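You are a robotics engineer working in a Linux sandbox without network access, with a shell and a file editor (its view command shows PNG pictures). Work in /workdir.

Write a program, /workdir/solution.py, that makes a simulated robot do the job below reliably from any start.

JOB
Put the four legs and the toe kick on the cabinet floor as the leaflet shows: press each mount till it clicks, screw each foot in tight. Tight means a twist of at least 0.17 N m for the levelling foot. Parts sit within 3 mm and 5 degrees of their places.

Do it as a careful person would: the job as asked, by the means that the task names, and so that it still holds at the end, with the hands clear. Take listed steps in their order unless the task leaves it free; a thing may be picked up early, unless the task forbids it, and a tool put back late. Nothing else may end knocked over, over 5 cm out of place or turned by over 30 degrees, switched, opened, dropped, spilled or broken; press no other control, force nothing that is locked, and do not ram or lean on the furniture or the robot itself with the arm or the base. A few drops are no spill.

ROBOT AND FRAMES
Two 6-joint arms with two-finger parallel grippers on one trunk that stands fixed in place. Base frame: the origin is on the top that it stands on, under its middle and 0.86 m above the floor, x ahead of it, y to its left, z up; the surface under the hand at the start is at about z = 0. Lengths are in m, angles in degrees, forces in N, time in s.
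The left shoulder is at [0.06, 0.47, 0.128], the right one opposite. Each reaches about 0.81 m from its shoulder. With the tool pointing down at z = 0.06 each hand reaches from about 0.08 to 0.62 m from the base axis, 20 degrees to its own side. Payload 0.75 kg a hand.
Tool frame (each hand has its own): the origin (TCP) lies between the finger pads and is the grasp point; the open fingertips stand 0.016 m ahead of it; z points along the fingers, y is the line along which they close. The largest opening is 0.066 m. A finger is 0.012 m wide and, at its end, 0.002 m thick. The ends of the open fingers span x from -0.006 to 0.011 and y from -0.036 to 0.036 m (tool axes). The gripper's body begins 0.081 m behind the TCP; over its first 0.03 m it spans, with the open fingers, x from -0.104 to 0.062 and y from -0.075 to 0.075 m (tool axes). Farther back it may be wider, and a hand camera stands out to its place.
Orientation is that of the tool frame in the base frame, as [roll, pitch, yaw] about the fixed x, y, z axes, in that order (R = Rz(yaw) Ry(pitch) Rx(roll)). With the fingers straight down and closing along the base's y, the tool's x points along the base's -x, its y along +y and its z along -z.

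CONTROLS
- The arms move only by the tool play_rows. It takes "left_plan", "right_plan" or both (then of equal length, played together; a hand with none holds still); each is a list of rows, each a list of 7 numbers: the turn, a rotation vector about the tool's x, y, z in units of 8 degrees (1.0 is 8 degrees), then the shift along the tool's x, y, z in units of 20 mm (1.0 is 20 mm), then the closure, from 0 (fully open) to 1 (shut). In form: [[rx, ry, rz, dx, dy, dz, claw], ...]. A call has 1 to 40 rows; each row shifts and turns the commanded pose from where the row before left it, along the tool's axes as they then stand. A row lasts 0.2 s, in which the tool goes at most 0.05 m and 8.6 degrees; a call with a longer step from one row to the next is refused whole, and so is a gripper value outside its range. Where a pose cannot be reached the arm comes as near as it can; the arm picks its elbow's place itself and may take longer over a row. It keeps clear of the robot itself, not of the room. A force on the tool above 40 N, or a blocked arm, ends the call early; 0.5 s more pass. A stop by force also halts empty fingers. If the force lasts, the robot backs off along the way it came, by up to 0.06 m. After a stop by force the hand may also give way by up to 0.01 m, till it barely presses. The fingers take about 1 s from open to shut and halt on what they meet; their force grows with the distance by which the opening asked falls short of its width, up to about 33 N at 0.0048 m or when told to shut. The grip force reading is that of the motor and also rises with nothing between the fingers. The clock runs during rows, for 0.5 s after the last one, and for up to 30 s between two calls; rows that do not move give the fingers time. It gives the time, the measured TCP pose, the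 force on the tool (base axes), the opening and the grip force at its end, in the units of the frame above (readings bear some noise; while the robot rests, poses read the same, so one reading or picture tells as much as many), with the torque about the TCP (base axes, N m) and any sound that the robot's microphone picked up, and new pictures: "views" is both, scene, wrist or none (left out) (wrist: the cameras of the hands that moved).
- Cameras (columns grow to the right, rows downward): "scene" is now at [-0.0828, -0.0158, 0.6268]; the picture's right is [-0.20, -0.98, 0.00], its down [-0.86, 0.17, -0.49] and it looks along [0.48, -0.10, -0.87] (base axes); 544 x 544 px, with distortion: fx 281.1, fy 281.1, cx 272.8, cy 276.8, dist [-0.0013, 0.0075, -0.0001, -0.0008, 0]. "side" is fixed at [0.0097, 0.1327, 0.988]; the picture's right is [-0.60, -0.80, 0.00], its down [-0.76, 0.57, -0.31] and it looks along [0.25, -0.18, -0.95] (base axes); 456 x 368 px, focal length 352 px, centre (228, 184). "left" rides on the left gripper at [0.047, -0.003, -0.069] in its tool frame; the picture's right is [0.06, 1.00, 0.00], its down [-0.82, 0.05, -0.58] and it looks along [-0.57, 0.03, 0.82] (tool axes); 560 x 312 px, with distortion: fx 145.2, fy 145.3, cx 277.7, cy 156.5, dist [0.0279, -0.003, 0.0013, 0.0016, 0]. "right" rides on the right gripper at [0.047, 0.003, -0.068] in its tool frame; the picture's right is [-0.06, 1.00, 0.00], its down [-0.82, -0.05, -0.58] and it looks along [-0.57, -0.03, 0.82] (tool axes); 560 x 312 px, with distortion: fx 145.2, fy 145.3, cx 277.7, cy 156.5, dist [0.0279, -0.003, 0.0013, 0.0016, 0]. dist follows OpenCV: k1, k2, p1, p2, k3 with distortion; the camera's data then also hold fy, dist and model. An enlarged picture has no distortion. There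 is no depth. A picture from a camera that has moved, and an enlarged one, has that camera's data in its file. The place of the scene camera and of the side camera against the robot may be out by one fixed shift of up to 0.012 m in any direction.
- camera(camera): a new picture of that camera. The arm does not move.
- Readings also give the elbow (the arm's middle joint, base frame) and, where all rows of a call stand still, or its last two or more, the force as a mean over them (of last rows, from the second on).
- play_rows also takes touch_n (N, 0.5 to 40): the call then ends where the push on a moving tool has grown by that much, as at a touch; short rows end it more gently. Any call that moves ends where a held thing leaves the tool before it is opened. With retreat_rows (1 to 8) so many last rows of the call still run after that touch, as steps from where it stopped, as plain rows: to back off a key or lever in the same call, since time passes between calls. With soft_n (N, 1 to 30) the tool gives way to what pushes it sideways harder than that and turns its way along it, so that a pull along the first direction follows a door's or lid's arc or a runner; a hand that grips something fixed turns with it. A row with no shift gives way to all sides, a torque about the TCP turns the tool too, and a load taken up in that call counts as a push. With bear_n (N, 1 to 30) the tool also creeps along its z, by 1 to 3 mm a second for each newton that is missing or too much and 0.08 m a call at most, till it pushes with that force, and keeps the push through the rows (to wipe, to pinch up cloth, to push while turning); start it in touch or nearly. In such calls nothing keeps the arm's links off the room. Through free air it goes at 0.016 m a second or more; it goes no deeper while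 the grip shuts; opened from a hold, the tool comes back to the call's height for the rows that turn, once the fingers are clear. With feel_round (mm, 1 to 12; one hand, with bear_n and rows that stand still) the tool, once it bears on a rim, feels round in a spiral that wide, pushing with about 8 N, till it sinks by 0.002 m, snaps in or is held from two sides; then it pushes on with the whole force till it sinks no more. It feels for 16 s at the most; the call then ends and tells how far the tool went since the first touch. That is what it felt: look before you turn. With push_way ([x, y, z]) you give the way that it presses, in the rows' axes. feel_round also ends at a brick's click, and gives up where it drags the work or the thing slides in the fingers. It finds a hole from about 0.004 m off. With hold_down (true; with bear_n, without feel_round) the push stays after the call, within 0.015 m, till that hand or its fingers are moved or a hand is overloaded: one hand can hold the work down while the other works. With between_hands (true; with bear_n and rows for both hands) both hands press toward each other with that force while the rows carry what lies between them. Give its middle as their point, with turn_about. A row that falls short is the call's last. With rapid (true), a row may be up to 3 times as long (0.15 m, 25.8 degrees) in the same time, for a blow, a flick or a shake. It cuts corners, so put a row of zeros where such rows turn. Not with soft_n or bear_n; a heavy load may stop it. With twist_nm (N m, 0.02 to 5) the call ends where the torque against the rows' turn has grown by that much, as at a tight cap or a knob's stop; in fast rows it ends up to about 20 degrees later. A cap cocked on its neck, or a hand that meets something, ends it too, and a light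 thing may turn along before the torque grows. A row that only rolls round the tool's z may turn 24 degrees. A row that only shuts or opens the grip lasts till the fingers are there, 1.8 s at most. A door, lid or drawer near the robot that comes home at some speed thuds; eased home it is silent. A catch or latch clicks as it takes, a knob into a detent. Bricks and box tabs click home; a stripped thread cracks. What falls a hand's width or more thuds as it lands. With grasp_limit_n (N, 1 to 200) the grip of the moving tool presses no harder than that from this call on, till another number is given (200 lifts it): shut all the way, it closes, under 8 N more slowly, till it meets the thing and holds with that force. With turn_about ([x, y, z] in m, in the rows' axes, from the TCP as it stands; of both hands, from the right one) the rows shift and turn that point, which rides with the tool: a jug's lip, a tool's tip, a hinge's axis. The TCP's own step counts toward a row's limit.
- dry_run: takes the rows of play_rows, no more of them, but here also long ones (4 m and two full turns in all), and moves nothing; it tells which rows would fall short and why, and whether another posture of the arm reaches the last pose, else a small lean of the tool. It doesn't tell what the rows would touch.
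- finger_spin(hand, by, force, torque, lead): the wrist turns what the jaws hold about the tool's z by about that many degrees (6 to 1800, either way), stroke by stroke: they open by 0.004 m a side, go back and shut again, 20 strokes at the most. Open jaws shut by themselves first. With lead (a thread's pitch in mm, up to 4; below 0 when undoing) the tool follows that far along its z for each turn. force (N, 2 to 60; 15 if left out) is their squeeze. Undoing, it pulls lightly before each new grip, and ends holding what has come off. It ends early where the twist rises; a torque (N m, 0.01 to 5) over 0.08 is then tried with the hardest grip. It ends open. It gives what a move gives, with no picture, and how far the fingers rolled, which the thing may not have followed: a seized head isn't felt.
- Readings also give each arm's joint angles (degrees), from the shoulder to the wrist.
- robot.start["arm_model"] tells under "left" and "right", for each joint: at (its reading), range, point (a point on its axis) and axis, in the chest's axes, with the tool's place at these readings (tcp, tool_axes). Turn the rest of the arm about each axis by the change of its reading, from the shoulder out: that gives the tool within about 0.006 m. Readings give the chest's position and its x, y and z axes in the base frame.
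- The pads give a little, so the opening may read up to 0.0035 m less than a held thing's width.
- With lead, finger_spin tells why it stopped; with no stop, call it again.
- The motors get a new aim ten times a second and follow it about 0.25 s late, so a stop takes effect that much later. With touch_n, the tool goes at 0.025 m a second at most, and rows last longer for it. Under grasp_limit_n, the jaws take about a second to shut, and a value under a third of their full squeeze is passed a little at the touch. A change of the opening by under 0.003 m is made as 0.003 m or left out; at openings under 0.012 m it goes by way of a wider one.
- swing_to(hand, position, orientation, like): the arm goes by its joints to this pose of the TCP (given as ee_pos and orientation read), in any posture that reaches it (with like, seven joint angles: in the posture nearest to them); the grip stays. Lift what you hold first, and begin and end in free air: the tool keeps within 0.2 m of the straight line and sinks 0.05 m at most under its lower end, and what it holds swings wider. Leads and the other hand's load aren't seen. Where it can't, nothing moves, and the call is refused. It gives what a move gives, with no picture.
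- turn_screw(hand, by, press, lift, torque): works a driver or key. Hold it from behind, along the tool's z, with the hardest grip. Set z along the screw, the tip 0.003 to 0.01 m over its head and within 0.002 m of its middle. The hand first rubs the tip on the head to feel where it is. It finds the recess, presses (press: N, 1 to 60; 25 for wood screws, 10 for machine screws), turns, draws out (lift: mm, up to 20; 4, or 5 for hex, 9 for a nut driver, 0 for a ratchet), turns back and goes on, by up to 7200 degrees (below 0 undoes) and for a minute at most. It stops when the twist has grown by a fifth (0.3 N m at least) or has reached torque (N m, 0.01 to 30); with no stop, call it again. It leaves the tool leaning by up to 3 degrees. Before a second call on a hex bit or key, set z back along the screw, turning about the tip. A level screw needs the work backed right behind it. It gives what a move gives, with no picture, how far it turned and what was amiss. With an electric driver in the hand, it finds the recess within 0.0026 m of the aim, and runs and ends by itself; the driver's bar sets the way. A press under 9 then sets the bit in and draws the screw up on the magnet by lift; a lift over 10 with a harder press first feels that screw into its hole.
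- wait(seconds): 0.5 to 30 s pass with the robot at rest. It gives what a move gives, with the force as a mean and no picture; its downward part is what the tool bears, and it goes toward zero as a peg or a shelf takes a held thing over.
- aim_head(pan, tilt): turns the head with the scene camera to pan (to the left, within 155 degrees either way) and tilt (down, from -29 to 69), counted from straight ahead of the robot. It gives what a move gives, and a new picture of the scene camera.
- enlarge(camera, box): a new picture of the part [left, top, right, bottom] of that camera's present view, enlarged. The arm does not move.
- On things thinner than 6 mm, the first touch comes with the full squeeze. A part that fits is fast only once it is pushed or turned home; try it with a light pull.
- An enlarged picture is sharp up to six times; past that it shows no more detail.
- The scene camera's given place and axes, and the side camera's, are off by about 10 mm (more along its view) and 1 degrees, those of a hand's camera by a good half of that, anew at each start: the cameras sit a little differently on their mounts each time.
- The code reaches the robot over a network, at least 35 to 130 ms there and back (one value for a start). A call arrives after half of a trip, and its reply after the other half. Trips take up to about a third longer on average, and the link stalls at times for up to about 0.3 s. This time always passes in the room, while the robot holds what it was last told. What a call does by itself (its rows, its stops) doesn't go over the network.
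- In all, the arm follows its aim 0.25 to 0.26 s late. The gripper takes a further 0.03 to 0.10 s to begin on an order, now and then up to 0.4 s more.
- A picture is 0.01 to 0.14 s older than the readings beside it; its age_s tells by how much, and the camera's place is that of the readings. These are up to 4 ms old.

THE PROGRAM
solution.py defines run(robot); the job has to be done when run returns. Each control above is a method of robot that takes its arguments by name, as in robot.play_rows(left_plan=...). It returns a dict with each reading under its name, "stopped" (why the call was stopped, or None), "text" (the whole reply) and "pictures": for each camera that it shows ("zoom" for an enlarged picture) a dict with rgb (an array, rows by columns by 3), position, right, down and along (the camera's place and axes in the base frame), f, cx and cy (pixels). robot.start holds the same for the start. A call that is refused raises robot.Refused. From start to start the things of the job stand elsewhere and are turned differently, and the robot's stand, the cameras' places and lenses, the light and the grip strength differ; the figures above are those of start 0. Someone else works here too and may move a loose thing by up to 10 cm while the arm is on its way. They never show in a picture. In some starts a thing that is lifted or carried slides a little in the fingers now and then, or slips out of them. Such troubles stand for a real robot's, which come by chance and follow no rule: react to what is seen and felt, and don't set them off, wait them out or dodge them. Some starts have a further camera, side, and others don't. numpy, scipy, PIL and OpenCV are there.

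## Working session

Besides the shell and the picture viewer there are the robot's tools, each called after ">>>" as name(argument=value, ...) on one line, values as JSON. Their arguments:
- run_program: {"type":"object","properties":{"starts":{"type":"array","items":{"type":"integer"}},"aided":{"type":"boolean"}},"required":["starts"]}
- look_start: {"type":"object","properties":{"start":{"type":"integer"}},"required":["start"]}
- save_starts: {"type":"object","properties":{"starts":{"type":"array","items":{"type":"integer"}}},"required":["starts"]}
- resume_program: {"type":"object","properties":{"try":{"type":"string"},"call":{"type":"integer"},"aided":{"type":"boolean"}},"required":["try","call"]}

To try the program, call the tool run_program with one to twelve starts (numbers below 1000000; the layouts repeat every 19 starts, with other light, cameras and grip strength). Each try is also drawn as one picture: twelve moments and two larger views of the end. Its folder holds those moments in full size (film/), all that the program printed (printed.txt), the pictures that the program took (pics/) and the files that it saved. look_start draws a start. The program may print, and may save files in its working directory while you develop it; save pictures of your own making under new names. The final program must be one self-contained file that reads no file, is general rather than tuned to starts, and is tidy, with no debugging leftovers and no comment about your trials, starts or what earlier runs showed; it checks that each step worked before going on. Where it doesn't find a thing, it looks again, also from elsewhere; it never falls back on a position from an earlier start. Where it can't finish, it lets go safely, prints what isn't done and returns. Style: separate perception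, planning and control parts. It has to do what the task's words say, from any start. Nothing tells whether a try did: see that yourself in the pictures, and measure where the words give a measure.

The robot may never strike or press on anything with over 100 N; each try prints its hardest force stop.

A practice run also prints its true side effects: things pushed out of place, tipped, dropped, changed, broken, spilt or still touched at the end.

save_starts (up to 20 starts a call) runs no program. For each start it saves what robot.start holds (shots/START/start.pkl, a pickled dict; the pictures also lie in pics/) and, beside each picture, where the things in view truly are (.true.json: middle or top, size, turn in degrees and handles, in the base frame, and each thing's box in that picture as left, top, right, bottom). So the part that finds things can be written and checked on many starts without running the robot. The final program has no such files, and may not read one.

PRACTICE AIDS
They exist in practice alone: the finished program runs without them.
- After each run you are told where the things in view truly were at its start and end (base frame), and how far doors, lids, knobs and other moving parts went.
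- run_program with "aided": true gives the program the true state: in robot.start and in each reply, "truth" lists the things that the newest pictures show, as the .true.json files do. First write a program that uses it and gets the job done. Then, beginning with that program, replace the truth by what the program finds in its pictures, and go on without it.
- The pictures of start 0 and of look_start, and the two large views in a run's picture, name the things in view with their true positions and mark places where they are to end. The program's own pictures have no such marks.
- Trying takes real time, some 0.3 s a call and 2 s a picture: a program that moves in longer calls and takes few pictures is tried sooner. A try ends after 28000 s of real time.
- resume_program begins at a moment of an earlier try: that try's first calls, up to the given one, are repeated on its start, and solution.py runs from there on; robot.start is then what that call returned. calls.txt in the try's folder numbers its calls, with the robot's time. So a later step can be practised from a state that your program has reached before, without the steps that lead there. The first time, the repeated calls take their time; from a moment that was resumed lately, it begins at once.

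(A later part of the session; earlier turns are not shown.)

```bash
cd /workdir; ls; wc -l src/*
```

```text
__pycache__
a1.txt
a2.txt
all8.sh
build.py
cal1.py
cal1.txt
cal2.py
cal3.py
cal4.py
cal_0.pkl
cal_11.pkl
cal_4.pkl
core.py
dev.py
devrun.py
ed.py
footlog.py
lay
lay_old
lg.sh
lib.py
locs.py
look1.py
look2.py
lst.py
mont.py
mos.pkl
pics
presslog.py
runs
servo.pkl
shots
solution.py
solution_dev.py
src
src_028
src_029
src_031
srv.py
srv2.py
srv3.py
st_cal11.pkl
st_f1.pkl
st_f2.pkl
st_h0.pkl
st_h1.pkl
st_k0.pkl
st_m1.pkl
st_m2.pkl
st_t1.pkl
start0
survey.py
t1.py
t10.py
t11.py
t12.py
t13.py
t14.py
t15.py
t16.py
t2.py
t3.py
t4.py
t5.py
t6.py
t7.py
t8.py
t9.py
v1.py
v2.py
v3.py
v4.py
view
vis.py
   123 src/10_geometry.py
   307 src/20_shapes.py
    77 src/30_kinematics.py
   168 src/40_edges.py
   252 src/50_finding.py
   284 src/55_eyes.py
   364 src/60_planning.py
   220 src/70_arm.py
   374 src/80_job.py
  2169 total
```

```bash
cd /workdir; cat src/80_job.py
```

```text
# ----------------------------------------------------------------------------
# Control: the steps of the job
# ----------------------------------------------------------------------------

TIGHT, PITCH = 0.22, 0.003
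# The hardest push while the fingers hold a part, and how deep it has to be in before they let go.
PRESSES = {MOUNT: (27, 0.003), TUBE: (27, 0.004), KICK: (10, 0.012), FOOT: (9, 0.006)}


class Job:
    """Fits the parts in the leaflet's order and checks each step."""

    def __init__(self, robot):
        self.failures = Trouble, robot.Refused
        self.arms = {side: Arm(robot, side) for side in SIDES}
        self.table = Table()
        self.eyes = Eyes(robot, self.table)
        self.planner = Planner(self.table, self.arms)
        self.calibrated = set()
        self.attempt = Move()
        self.fumbles = 0

    def run(self):
        self.work()
        self.leave()
        for shape in FITTINGS:
            left = len(set(self.table.seats(shape)) - self.table.home)
            print(f'{shape.name}: ' + (f'{left} not fitted' if left else 'done'))

    def work(self):
        """Takes step after step. The table is looked over for each kind of part, after each trouble and at the end."""
        looked_for, most, troubles = [], 0, 0
        for _ in range(120):
            shape, self.attempt = self.table.due(), Move()
            try:
                if looked_for != [shape]:
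                    self.take_stock(shape)
                    looked_for = [shape]
                elif shape is None:
                    return
                else:
                    self.next_step(shape)
            except self.failures as trouble:
                print(f'Trouble: {trouble}.')
                looked_for, troubles, self.fumbles = [], troubles + 1, self.fumbles + 1
                self.planner.failed += [self.attempt] * bool(self.attempt.side)
                self.back_off()
            if len(self.table.home) > most:
                most, troubles, self.planner.failed = len(self.table.home), 0, []
            if troubles > 8:
                return

    def next_step(self, shape):
        table = self.table
        free = [seat for seat in table.seats(shape) if seat not in table.placed]
        unfinished = [seat for seat in table.seats(shape) if seat in table.placed and seat not in table.home]
        track = self.planner.panel_track() if shape is MOUNT else []
        if track:
            free = [seat for seat in free if self.planner.margins(table.mouths(seat)).min() > 0]
        if table.held:
            side, held = next(iter(table.held.items()))
            self.deliver(self.arms[side], free if held.shape is shape and self.fumbles < 3 else [])
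        elif unfinished:
            (self.screw_in if shape is FOOT else self.press_home)(unfinished[0])
        elif track and table.home and (not free or len(table.home) > 1):
            blocking = [body for body in table.loose if body.shape is not KICK and clearance(body.points, track) < 0]
            if blocking:
                self.pick(blocking[:1], [])
            else:
                self.shift_panel()
        else:
            self.pick([body for body in table.loose if body.shape is shape], free)

    def take_stock(self, shape):
        """Looks the table over, and with the hand cameras too if a part that is needed next is missing."""
        for arm in self.arms.values():
            self.park(arm)
        self.eyes.survey()
        for arm in self.arms.values():
            if arm.side not in self.calibrated:
                self.calibrate(arm)
        for arm in self.arms.values():
            for pose in self.planner.table_views(arm.side):
                counted = *self.table.loose, *self.table.held.values(), *self.table.placed
                if shape and sum(thing.shape is shape for thing in counted) < FITTINGS[shape].count:
                    self.go(arm, pose)
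                    self.eyes.survey_from(arm)

    def calibrate(self, arm):
        """Finds how the arm and its camera truly stand, from looks at the panel."""
        looks = []
        for joints in list(self.planner.panel_views(arm.side)):
            self.take_posture(arm, joints)
            looks.append((arm.joints, self.eyes.panel_pictures(arm)))
        if not self.eyes.calibrate(arm, looks):
            raise Trouble(f'the {arm.side} arm could not be calibrated')
        self.calibrated.add(arm.side)

    def park(self, arm):
        joints = self.planner.parked(arm.side)
        if abs(joints - arm.joints).max() > rad(5):
            self.sweep(arm, joints)

    def take_posture(self, arm, joints):
        for other in self.arms.values():
            if other is not arm:
                self.park(other)
        self.sweep(arm, joints)

    def sweep(self, arm, joints):
        arrived = joints is not None and arm.sweep(joints, self.planner.bump(arm.side, joints))
        self.check_hold(arm)
        if not arrived:
            raise Trouble(f'the {arm.side} arm did not get where it should')

    def go(self, arm, pose):
        self.take_posture(arm, arm.model.joints(pose))

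    def withdraw(self, arm, way):
        """Moves the tool straight by the offset, or by as much of it as the arm can reach."""
        for share in (1, 0.75, 0.5, 0.3):
            pose = shifted(arm.pose, share * way)
            if arm.model.joints(pose) is not None:
                arm.line(pose)
                return

    def check_hold(self, arm):
        held = self.table.held.get(arm.side)
        if held and not arm.holds(held.shape):
            del self.table.held[arm.side]
            raise Trouble(f'the {held.shape.name} is not in the fingers')

    def close_in(self, arm, pose, way=0.035):
        """Brings the open hand to a pose along its fingers."""
        if not arm.approach(pose, -way * pose[:3, 2], 3, 0.001):
            raise Trouble('the hand met something on its way')

    def let_go(self, arm, opening):
        arm.relax()
        arm.grip(opening)
        self.table.held.pop(arm.side, None)
        self.withdraw(arm, -0.055 * arm.pose[:3, 2])

    def choose(self, bodies, seats):
        """Chooses one of the bodies and a grasp that suits the seats, and measures it from there."""
        if not bodies:
            raise Trouble('a part cannot be found')
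        move, last, looked_into = self.planner.pick(bodies, seats), Move(), False
        for _ in range(5):
            if move.cost == np.inf:
                break
            body, self.attempt = move.aim[0], move
            if body.shape is TUBE and abs(tilt_of(body.pose) - 90) < 70 and not looked_into:
                view = self.planner.end_view(body)
                if view.cost < np.inf:
                    self.go(self.arms[view.side], view.pose)
                    self.eyes.look_at_end(self.arms[view.side], body)
                looked_into, last = True, Move()
            elif move.side == last.side and norm(difference(move.pose, last.pose) / np.repeat([0.025, 0.8], 3)) < 1:
                return move
            else:
                arm, last = self.arms[move.side], move
                arm.set_opening(move.opening)
                self.go(arm, self.planner.hover(arm.side, move.pose, move.opening))
                self.eyes.look_at_loose(arm, body)
                if self.table.adopt(body):
                    raise Trouble(f'the {body.shape.name} is in a seat already')
            move = self.planner.pick([body], seats)
        raise Trouble(f'no grasp of the {bodies[0].shape.name} was found')

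    def pick(self, bodies, seats):
        move = self.choose(bodies, seats)
        arm, (body, held) = self.arms[move.side], move.aim
        arm.set_opening(move.opening)
        self.go(arm, backed(move.pose, 0.035))
        before = body.place
        self.eyes.look_at_loose(arm, body)
        if norm(body.place - before) > 0.006:
            raise Trouble(f'the {body.shape.name} has moved')
        self.close_in(arm, shifted(move.pose, body.place - before))
        arm.grip(0)
        if not arm.holds(body.shape):
            arm.grip(move.opening)
            raise Trouble(f'the fingers missed the {body.shape.name}')
        self.table.loose.remove(body)
        self.table.held[arm.side], self.fumbles = held, 0
        self.withdraw(arm, 0.06 * UP)
        self.check_hold(arm)
        self.eyes.look_in_hand(arm)

    def deliver(self, arm, seats):
        self.check_hold(arm)
        move = self.attempt = self.planner.put(arm.side, seats)
        if move.cost == np.inf:
            raise Trouble(f'there is no way to put the {self.table.held[arm.side].shape.name} down')
        (self.set_down if move.aim is None else self.insert)(arm, move)

    def set_down(self, arm, move):
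        held = self.table.held[arm.side]
        rest = move.pose @ held.pose
        self.go(arm, raised(move.pose, 0.045))
        self.eyes.look_in_hand(arm)
        pose = self.tool_pose(arm, rest)
        if not arm.approach(raised(pose, 0.004), 0.04 * UP, 3, 0.0015):
            raise Trouble('the hand met something on its way')
        arm.press(pose, 5)
        self.table.loose.append(held.moved(arm.pose))
        self.let_go(arm, move.opening)

    def tool_pose(self, arm, target):
        """The tool's pose that brings the held part to the target, a round part with the least turn."""
        held = self.table.held[arm.side]
        now = arm.pose @ held.pose
        turn = target[:3, :3] if held.shape is KICK else aligning(now[:3, 2], target[:3, 2]) @ now[:3, :3]
        return frame(turn, target[:3, 3]) @ inverse(held.pose)

    def line_up(self, arm, seat, pose):
        """Measures the held part and its seat, and brings it just over the mouth; returns the tool's pose at home."""
        table, travel = self.table, FITTINGS[seat.shape].travel
        self.go(arm, self.planner.lookout(arm.side, pose, seat))
        self.eyes.look_at_panel(arm, table.mouths(seat) if seat.shape is MOUNT else ())
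        seen = [self.eyes.look_at_placed(arm, below) for below in table.supports(seat)]
        if seen and not any(seen) and not self.fumbles:
            raise Trouble(f'the seat of the {seat.shape.name} cannot be made out')
        if not self.eyes.look_in_hand(arm):
            raise Trouble(f'the {seat.shape.name} cannot be made out in the hand')
        self.go(arm, raised(self.tool_pose(arm, table.target(seat)), travel + 0.016))
        self.eyes.look_in_hand(arm)
        pose = self.tool_pose(arm, table.target(seat))
        arm.approach(raised(pose, travel + 0.004), 0.012 * UP, 2, 0.0006)
        self.check_hold(arm)
        return pose

    def insert(self, arm, move):
        """Puts the held part into its seat and pushes it down."""
        table, seat, pose = self.table, move.aim, move.pose
        shape, travel, (force, depth) = seat.shape, FITTINGS[seat.shape].travel, PRESSES[seat.shape]
        for again in range(3):
            pose, target = self.line_up(arm, seat, pose), table.target(seat)
            arm.heard = ''
            if shape is KICK or again:
                arm.wriggle(raised(pose, travel - (0.006 if shape is KICK else 0.003)))
            arm.press(pose, force, lambda: 'snap' in arm.heard, target[:3, 3] if shape is TUBE else None)
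            arm.relax()
            self.eyes.look_in_hand(arm)
            placed = arm.pose @ table.held[arm.side].pose
            if placed[2, 3] - target[2, 3] < travel - depth or not arm.holds(shape):
                break
            self.withdraw(arm, (travel + 0.015) * UP)
        else:
            raise Trouble(f'the {shape.name} would not go in')
        table.placed[seat] = inverse(table.panel.pose) @ placed
        self.let_go(arm, move.opening)
        self.check_seat(arm, seat)
        if table.standing_out(seat) < 0.0018 and shape is not FOOT and (shape is not MOUNT or 'snap' in arm.heard):
            table.home.add(seat)

    def check_seat(self, arm, seat):
        self.eyes.look_at_panel(arm)
        if not self.eyes.look_at_placed(arm, seat):
            self.table.unseen[seat] += 1
            raise Trouble(f'the {seat.shape.name} is not in its seat')
        del self.table.unseen[seat]

    def press_home(self, seat):
        """Presses a placed part down with the shut fingers."""
        top = grasp(seat.shape, 0)[:3, 3] * [1, 1, 0] + (seat.shape.half + FINGERTIP + 0.004) * UP
        move = self.attempt = self.planner.from_above(seat, frame(None, top), 0)
        if move.cost == np.inf:
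            raise Trouble(f'no arm can press on the {seat.shape.name}')
        arm = self.arms[move.side]
        arm.set_opening(0.04)
        self.go(arm, self.planner.hover(arm.side, move.pose, 0.04))
        self.check_seat(arm, seat)
        place = apply(self.table.part(seat).pose, top)
        pose = frame(move.pose[:3, :3], place - 0.0025 * move.pose[:3, 0])
        arm.grip(0)
        self.go(arm, backed(pose, 0.02))
        self.close_in(arm, pose, 0.02)
        arm.heard = ''
        arm.press(raised(pose, -0.025 - self.table.standing_out(seat)), 15 if seat.shape is KICK else 30,
                  lambda: 'snap' in arm.heard, place if seat.shape is TUBE else None)
        arm.relax()
        self.withdraw(arm, 0.06 * UP)
        arm.grip(0.04)
        self.check_seat(arm, seat)
        if self.table.standing_out(seat) > 0.0022:
            raise Trouble(f'the {seat.shape.name} does not go down')
        self.table.home.add(seat)

    def screw_in(self, seat):
        """Turns a foot, stroke by stroke, until it is down and has twice withstood the twist.

        A push down, and at the end a little sideways, keeps the tube from turning along."""
        table = self.table
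        side, first, stroke = self.planner.stroke(seat)
        arm = self.arms[side]
        arm.set_opening(FULL_GAP)
        self.go(arm, self.planner.hover(side, self.planner.on_foot(side, seat, first), FULL_GAP))
        self.check_seat(arm, seat)
        pose = self.planner.on_foot(side, seat, first)
        self.go(arm, backed(pose, 0.025))
        self.close_in(arm, pose, 0.025)
        sideways = self.planner.firm_way(side, seat)
        stops, stalls = 0, 0
        while stops < 2:
            height = table.standing_out(seat)
            last = height < 0.0032 or stalls > 0
            turn = min(stroke, 45 if stops else max(0, height) / PITCH * 360 + 100)
            arm.grip(0)
            if not arm.holds(FOOT) or stalls > 8:
                arm.grip(FULL_GAP)
                raise Trouble('the foot does not get tight')
            arm.push(last * min(5 + 1.3 * stalls, 9) * sideways - (22 if last else 16) * UP)
            stopped = not arm.roll(turn, 11 if last else 20, twist_nm=TIGHT)
            arm.relax()
            arm.grip(FULL_GAP)
            arm.roll(deg(first - arm.joints[5]))
            if not self.eyes.look_at_placed(arm, seat):
                raise Trouble('the foot is not in its seat')
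            stops = stops + 1 if stopped and table.standing_out(seat) < 0.0015 else 0
            stalls += not stops and height - table.standing_out(seat) < 0.5 * PITCH * turn / 360
            if stops < 2:
                arm.settle(self.planner.on_foot(side, seat, first), UP, 0.001, 3)
        self.withdraw(arm, 0.05 * UP)
        self.check_seat(arm, seat)
        table.home.add(seat)

    def shift_panel(self):
        """Drags the panel by a mount that is home."""
        shift = self.planner.panel_shift()
        moves = [self.planner.from_above(seat, grasp(MOUNT, 0), FITTINGS[MOUNT].width)._replace(aim=seat)
                 for seat in self.table.home]
        move = cheapest(move._replace(cost=move.cost + self.planner.strain(move.side, shifted(move.pose, shift)))
                        for move in moves if move.side)
        if move.cost == np.inf:
            raise Trouble('no arm can shift the cabinet floor')
        arm = self.arms[move.side]
        arm.set_opening(move.opening)
        self.go(arm, self.planner.hover(arm.side, move.pose, move.opening))
        self.check_seat(arm, move.aim)
        pose = frame(move.pose[:3, :3], self.table.part(move.aim).place + grasp(MOUNT, 0)[:3, 3])
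        self.go(arm, backed(pose, 0.035))
        self.close_in(arm, pose)
        arm.grip(0)
        for share in (0.25, 0.5, 0.75, 1, 1) if arm.holds(MOUNT) else ():
            if not arm.line(shifted(pose, share * shift), 0.005):
                break
        self.table.panel.pose = shifted(self.table.panel.pose, (arm.pose[:3, 3] - pose[:3, 3]) * [1, 1, 0])
        self.let_go(arm, move.opening)
        self.take_stock(MOUNT)

    def back_off(self):
        """Gets the hands clear after a trouble."""
        for arm in self.arms.values():
            with suppress(Trouble):
                self.check_hold(arm)
            if arm.pose[2, 3] < 0.2:
                arm.relax()
                self.withdraw(arm, 0.05 * (UP if arm.side in self.table.held else -arm.pose[:3, 2]))

    def leave(self):
        """Sets down what the hands still hold and takes them clear."""
        for arm in self.arms.values():
            try:
                if arm.side in self.table.held:
                    self.deliver(arm, [])
                self.park(arm)
            except self.failures as trouble:
                print(f'The {arm.side} hand is not clear: {trouble}.')


def run(robot):
    Job(robot).run()
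```

```bash
cd /workdir; cat src/55_eyes.py
```

```text
# ----------------------------------------------------------------------------
# Perception: keeping track of the table
# ----------------------------------------------------------------------------

class Trouble(Exception):
    """A step did not work out."""


Seat = namedtuple('Seat', 'shape hole')


class Table:
    """What is known about the things on the table and in the hands.

    Placed parts are kept in the panel's frame. Doubted ones were missed by the head camera, unseen ones by a
    hand camera. Ghosts are loose things that turned out not to be there."""

    def __init__(self):
        self.panel = self.board = None
        self.loose = []
        self.held = {}
        self.placed = {}
        self.home = set()
        self.doubted = set()
        self.unseen = Counter()
        self.ghosts = []

    @property
    def grounds(self):
        return [self.panel, self.board, Body(ROOM, np.eye(4))]

    @property
    def assembly(self):
        return [self.panel] + [self.part(seat) for seat in self.placed]

    @property
    def everything(self):
        return self.assembly + self.loose + self.grounds[1:] + [Body(NEIGHBOURS, self.board.pose)]

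    def part(self, seat):
        return Body(seat.shape, self.panel.pose @ self.placed[seat])

    def seats(self, shape):
        return [Seat(shape, hole) for hole in range(FITTINGS[shape].count)]

    def supports(self, seat):
        """The seats of the parts that take a part."""
        if seat.shape is KICK:
            return [Seat(TUBE, 0), Seat(TUBE, 1)]
        return [] if seat.shape is MOUNT else [Seat(MOUNT if seat.shape is TUBE else TUBE, seat.hole)]

    def covered(self, seat):
        return any(seat in self.supports(other) for other in self.placed)

    def due(self):
        """The kind of part that is to be fitted next, or None."""
        return next((shape for shape in FITTINGS if not self.home.issuperset(self.seats(shape))), None)

    def mouths(self, seat):
        """The middles of the rims at which a part enters."""
        tops = [apply(self.part(below).pose, below.shape.half * UP) for below in self.supports(seat)]
        return np.array(tops or [apply(self.panel.pose, PANEL.HOLES[seat.hole])])

    def target(self, seat):
        """The pose of a part when it is home."""
        mouths = apply(inverse(self.panel.pose), self.mouths(seat))
        along = mouths[0] - mouths[-1]
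        return self.panel.pose @ frame(rot_z(np.arctan2(along[1], along[0])),
                                       [*mouths.mean(0)[:2], FITTINGS[seat.shape].seat])

    def standing_out(self, seat):
        """How far a placed part is above its home."""
        return self.placed[seat][2, 3] - FITTINGS[seat.shape].seat

    def review(self, seat, lacking):
        """Has a part that the head camera misses checked again, and forgets one that the hands have missed too."""
        if self.unseen[seat] >= (1 if lacking else 3):
            del self.placed[seat], self.unseen[seat]
            self.home.discard(seat)
        elif lacking and seat not in self.doubted:
            self.doubted.add(seat)
            self.home.discard(seat)

    def adopt(self, body):
        """Takes a loose part that stands in a free seat as placed; tells whether it does."""
        for seat in self.seats(body.shape):
            if seat not in self.placed and all(below in self.placed for below in self.supports(seat)):
                miss = difference(body.pose, self.target(seat))
                if norm(miss[:2]) < 0.004 and miss[2] < FITTINGS[seat.shape].travel - 0.003 and tilt_of(body.pose) < 8:
                    self.placed[seat] = inverse(self.panel.pose) @ body.pose
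                    self.loose.remove(body)
                    return True
        return False


class Eyes:
    """Takes pictures and brings the table up to date from them."""

    FINE = (0.003, 0.0015, 0.0008, 0.0005)

    def __init__(self, robot, table):
        self.robot, self.table = robot, table
        self.head = self.head_error = None

    def enlarged(self, camera, box, pose):
        return Picture(self.robot.enlarge(camera=camera, box=[int(x) for x in box])['pictures']['zoom'], pose)

    def mosaic(self, camera, wide):
        """A sharp picture of as much of the work area as the camera sees."""
        area = lattice(np.linspace(0.03, 0.66, 22), np.linspace(-0.5, 0.5, 35), [0, 0.1])
        pixels = wide.project(area[wide.local(area)[:, 2] > 0.5 * norm(area - wide.eye, axis=1)])
        side = wide.size[0] // 4
        low, high = np.maximum(pixels.min(0), 6), np.minimum(pixels.max(0), wide.size - 6)
        us, vs = (np.linspace(a, b - side, int(np.ceil((b - a) / (side - 3)))) for a, b in zip(low, high))
        tiles = [self.enlarged(camera, [u, v, u + side, v + side], wide.pose) for u in us for v in vs]
        return stitch(wide, tiles, 1430 * wide.eye[2])

    def survey(self):
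        """Finds the panel, the board and the loose things with the head camera, and checks the placed ones."""
        table = self.table
        self.head = Picture(self.robot.aim_head(pan=0, tilt=58)['pictures']['scene'])
        picture = self.mosaic('scene', self.head)
        if self.head_error is not None:
            picture.pose = self.head.pose @ self.head_error
        overview = Overview(picture)
        seen = self.panel_in(overview)
        table.panel = Body(PANEL, levelled(seen, PANEL_Z))
        if self.head_error is None:
            picture.pose = table.panel.pose @ inverse(seen) @ self.head.pose
            self.head_error = inverse(self.head.pose) @ picture.pose
        self.head.pose = picture.pose
        if table.board is None:
            rough = guess(overview.flat_thing(BOARD, MAT_Z, rad(np.arange(-30, 31, 2))), [0.02, 0.02, 3e-4], [0.06, 0.06, 3])
            table.board = Body(BOARD, fit_pose(BOARD, rough, [picture], (0.012, 0.006, 0.003, 0.002), [table.panel]).pose)
        for seat in [seat for seat in table.placed if not table.covered(seat)]:
            table.review(seat, overview.lacks(table.part(seat), table.assembly))
        table.loose = Search(overview, table).run(table.loose)

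    def panel_in(self, overview):
        """The panel's pose in an overview: where it was last, or else wherever its colours show."""
        table = self.table
        spread = (0.012, 1.5) if self.head_error is None else ([0.012, 0.012, 3e-4], [0.06, 0.06, 4])
        for anew in (False, True) if table.panel else (True,):
            pose = (overview.flat_thing(PANEL, PANEL_Z, rad(np.arange(0, 360, 3))) if anew
                    else levelled(table.panel.pose, PANEL_Z))
            parts = [Body(seat.shape, pose @ part) for seat, part in table.placed.items()]
            fit = locate(PANEL, [guess(pose, *spread)], [overview.picture], parts, 8,
                         (0.02, 0.012, 0.006, 0.003, 0.0015, 0.001))
            if fit.share > (0.45 if anew else 0.7):
                return fit.pose
        raise Trouble('the cabinet floor is not in sight')

    def survey_from(self, arm):
        """Searches for the missing things with a hand camera."""
        wide = Picture(self.robot.camera(camera=arm.side)['pictures'][arm.side], arm.eye)
        search = Search(Overview(self.mosaic(arm.side, wide)), self.table)
        search.known += self.table.loose
        self.table.loose += search.run([])

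    def whole(self, arm):
        return self.enlarged(arm.side, [0, 0, *arm.lens.size], arm.eye)

    def close_up(self, arm, place, radius):
        """A hand camera's picture of a ball of space."""
        lens = arm.lens
        local = apply(inverse(arm.eye), place)
        half = np.clip(lens.focal * radius * norm(local) / local[2] ** 2, 30, lens.size[1] / 2)
        middle = np.clip(lens.centre + lens.focal * local[:2] / local[2], half, lens.size - half)
        return self.enlarged(arm.side, np.r_[middle - half, middle + half], arm.eye)

    def from_head(self, arm, body):
        """The head camera's picture of a body and the panel, placed so that the panel is where the table has it."""
        panel = self.table.panel
        pixels = self.head.project(np.r_[body.points, apply(panel.pose, [side[0][0] for side in PANEL.sides])])
        half = min(np.ptp(pixels, axis=0).max() / 2 + 5, self.head.size[0] / 2)
        middle = np.clip((pixels.min(0) + pixels.max(0)) / 2, half, self.head.size - half)
        picture = self.enlarged('scene', np.r_[middle - half, middle + half], self.head.pose)
        fit = locate(PANEL, [guess(panel.pose, [0.003, 0.003, 0.001], [0.1, 0.1, 0.6])], [picture], self.in_the_way(arm), 4)
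        if fit.share > 0.4:
            picture.pose = panel.pose @ inverse(fit.pose) @ picture.pose
        return picture

    def views(self, arm, body, margin):
        """Pictures of a body. A hand sees the toe kick only edge-on, so there the head helps."""
        if any(thing.shape is KICK for thing in (body, *self.table.held.values())):
            return [self.whole(arm), self.from_head(arm, body)]
        return [self.close_up(arm, body.place, body.shape.radius + margin)]

    def in_the_way(self, arm, but=None):
        """All that may hide something while this arm is at work."""
        bodies = self.table.assembly[1:] + self.table.loose + [Body(gripper(arm.gap), arm.pose)]
        if arm.side in self.table.held:
            bodies.append(self.table.held[arm.side].moved(arm.pose))
        return [body for body in bodies if but is None or not body.same(but)]

    def panel_pictures(self, arm):
        width, height = arm.lens.size
        return [self.whole(arm), self.enlarged(arm.side, [0.23 * width, 0, 0.77 * width, 0.535 * height], arm.eye)]

    def calibrate(self, arm, looks):
        """Fits an arm's model to pairs of joints and pictures of the panel; tells whether they agree."""
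        model, panel = arm.model, self.table.panel.pose
        for spread, first in ((0.015, 0), (0.005, 2), (0.002, 3)):
            sightings = []
            for joints, pictures in looks:
                hand = model.pose(joints)
                for picture in pictures:
                    picture.pose = hand @ model.camera
                fit = locate(PANEL, [guess(panel, spread, 170 * spread)], pictures,
                             [Body(gripper(arm.gap), hand)] + self.table.loose, 20,
                             (0.02, 0.012, 0.006, 0.003, 0.0015, 0.0007)[first:])
                if fit.share > 0.5:
                    sightings.append((joints, panel @ inverse(fit.pose) @ hand @ model.camera))
            misses = model.calibrate(sightings) if sightings else []
        return len(misses) > 4 and np.median(misses) < 0.0015

    def look_at_loose(self, arm, body):
        """Measures a loose thing from close by: as it was, as standing upright, or else turned in any way."""
        shape, pictures = body.shape, self.views(arm, body, 0.02)
        others = self.in_the_way(arm, body) + [self.table.board]
        stands = tilt_of(body.pose) < 7
        fit = locate(shape, [guess(uprighted(body.pose), [0.005, 0.005, 0.0012], [0.6, 0.6, 1.5]) if stands
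                             else guess(body.pose, 0.006, 9)], pictures, others, 25)
        if fit.share < 0.7 and shape is not KICK:
            poses = [fit.pose, body.pose] + [resting(shape, frame(turn, body.place), arm.eye[:3, 3], self.table.grounds)
                                             for turn in attitudes(shape, 30)]
            fit = locate(shape, [guess(pose, 0.009, 13) for pose in poses], pictures, others, 3)
        if fit.share < (0.45 if shape is KICK else 0.6):
            self.table.ghosts.append(body)
            raise Trouble(f'the {shape.name} is not where it was')
        body.pose = fit.pose

    def look_at_end(self, arm, tube):
        """Finds out whether the end of a fallen tube that faces the camera is the bored one."""
        picture, others = self.views(arm, tube, 0.02)[0], self.in_the_way(arm, tube)
        facing = tube.pose if tube.axis @ (picture.eye - tube.place) > 0 else tube.pose @ FLIP
        fit = locate(TUBE, [guess(pose, 0.005, 6) for pose in (facing, facing @ FLIP)], [picture], others, 12)
        if fit.share < 0.55:
            raise Trouble('the tube is not where it was')
        facing = fit.pose if fit.pose[:3, 2] @ facing[:3, 2] > 0 else fit.pose @ FLIP
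        inner, outer = (np.median(picture.colours(picture.project(apply(facing, circle(r, TUBE.half, 24)[0]))[None]))
                        for r in (0.005, 0.0125))
        tube.pose = facing if inner < 0.75 * outer else facing @ FLIP

    def look_in_hand(self, arm):
        """Measures how the hand holds its part; tells whether it was made out."""
        held = self.table.held[arm.side]
        body = held.moved(arm.pose)
        pictures, others = self.views(arm, body, 0.006), self.in_the_way(arm, body)
        turns = np.array([1, 2, 0.7] if held.shape is KICK else [2, 4, 2])
        for scale, reaches, enough in ((1, self.FINE, 0.68), (3.5, (0.005, *self.FINE), 0.55)):
            prior = guess(body.pose, [0.003 * scale, 0.0015, 0.003 * scale], turns * [1, scale, 1], backed(arm.pose, -PAD))
            fit = locate(held.shape, [prior], pictures, others, 20, reaches)
            if fit.share > enough - 0.15 * (held.shape is KICK):
                held.pose = inverse(arm.pose) @ fit.pose
                return True
        return False

    def look_at_panel(self, arm, places=()):
        """Measures the panel as this hand sees it now, most exactly round the given places."""
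        pictures = [self.whole(arm)] + [self.close_up(arm, place, 0.035) for place in places]
        prior = guess(levelled(self.table.panel.pose, PANEL_Z), [0.005, 0.005, 0.002], [0.35, 0.35, 1.2])
        fit = locate(PANEL, [prior], pictures, self.in_the_way(arm), 12, (0.008, 0.004, 0.002, 0.001, 0.0006))
        if fit.share < 0.6:
            raise Trouble('the cabinet floor is not where it was')
        self.table.panel.pose = fit.pose

    def look_at_placed(self, arm, seat):
        """Measures a part in its seat; tells whether it was found there."""
        table, shape = self.table, seat.shape
        body = table.part(seat)
        pictures, others = self.views(arm, body, 0.008), self.in_the_way(arm, body)
        pose = raised(table.target(seat), table.standing_out(seat))
        turns = np.array([1, 1, 0.3]) if shape is KICK else 1.5
        for scale in (1, 2.5):
            prior = guess(pose, [0.0015, 0.0015, 0.001 if seat in table.home else 0.003 * scale], turns * scale,
                          frame(None, pose[:3, 3] - 0.7 * shape.half * UP))
            fit = locate(shape, [prior], pictures, others, 20, self.FINE)
            if fit.share > (0.45 if shape is KICK else 0.6) and fit.count > 25:
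                table.placed[seat] = inverse(table.panel.pose) @ fit.pose
                return True
        return False
```

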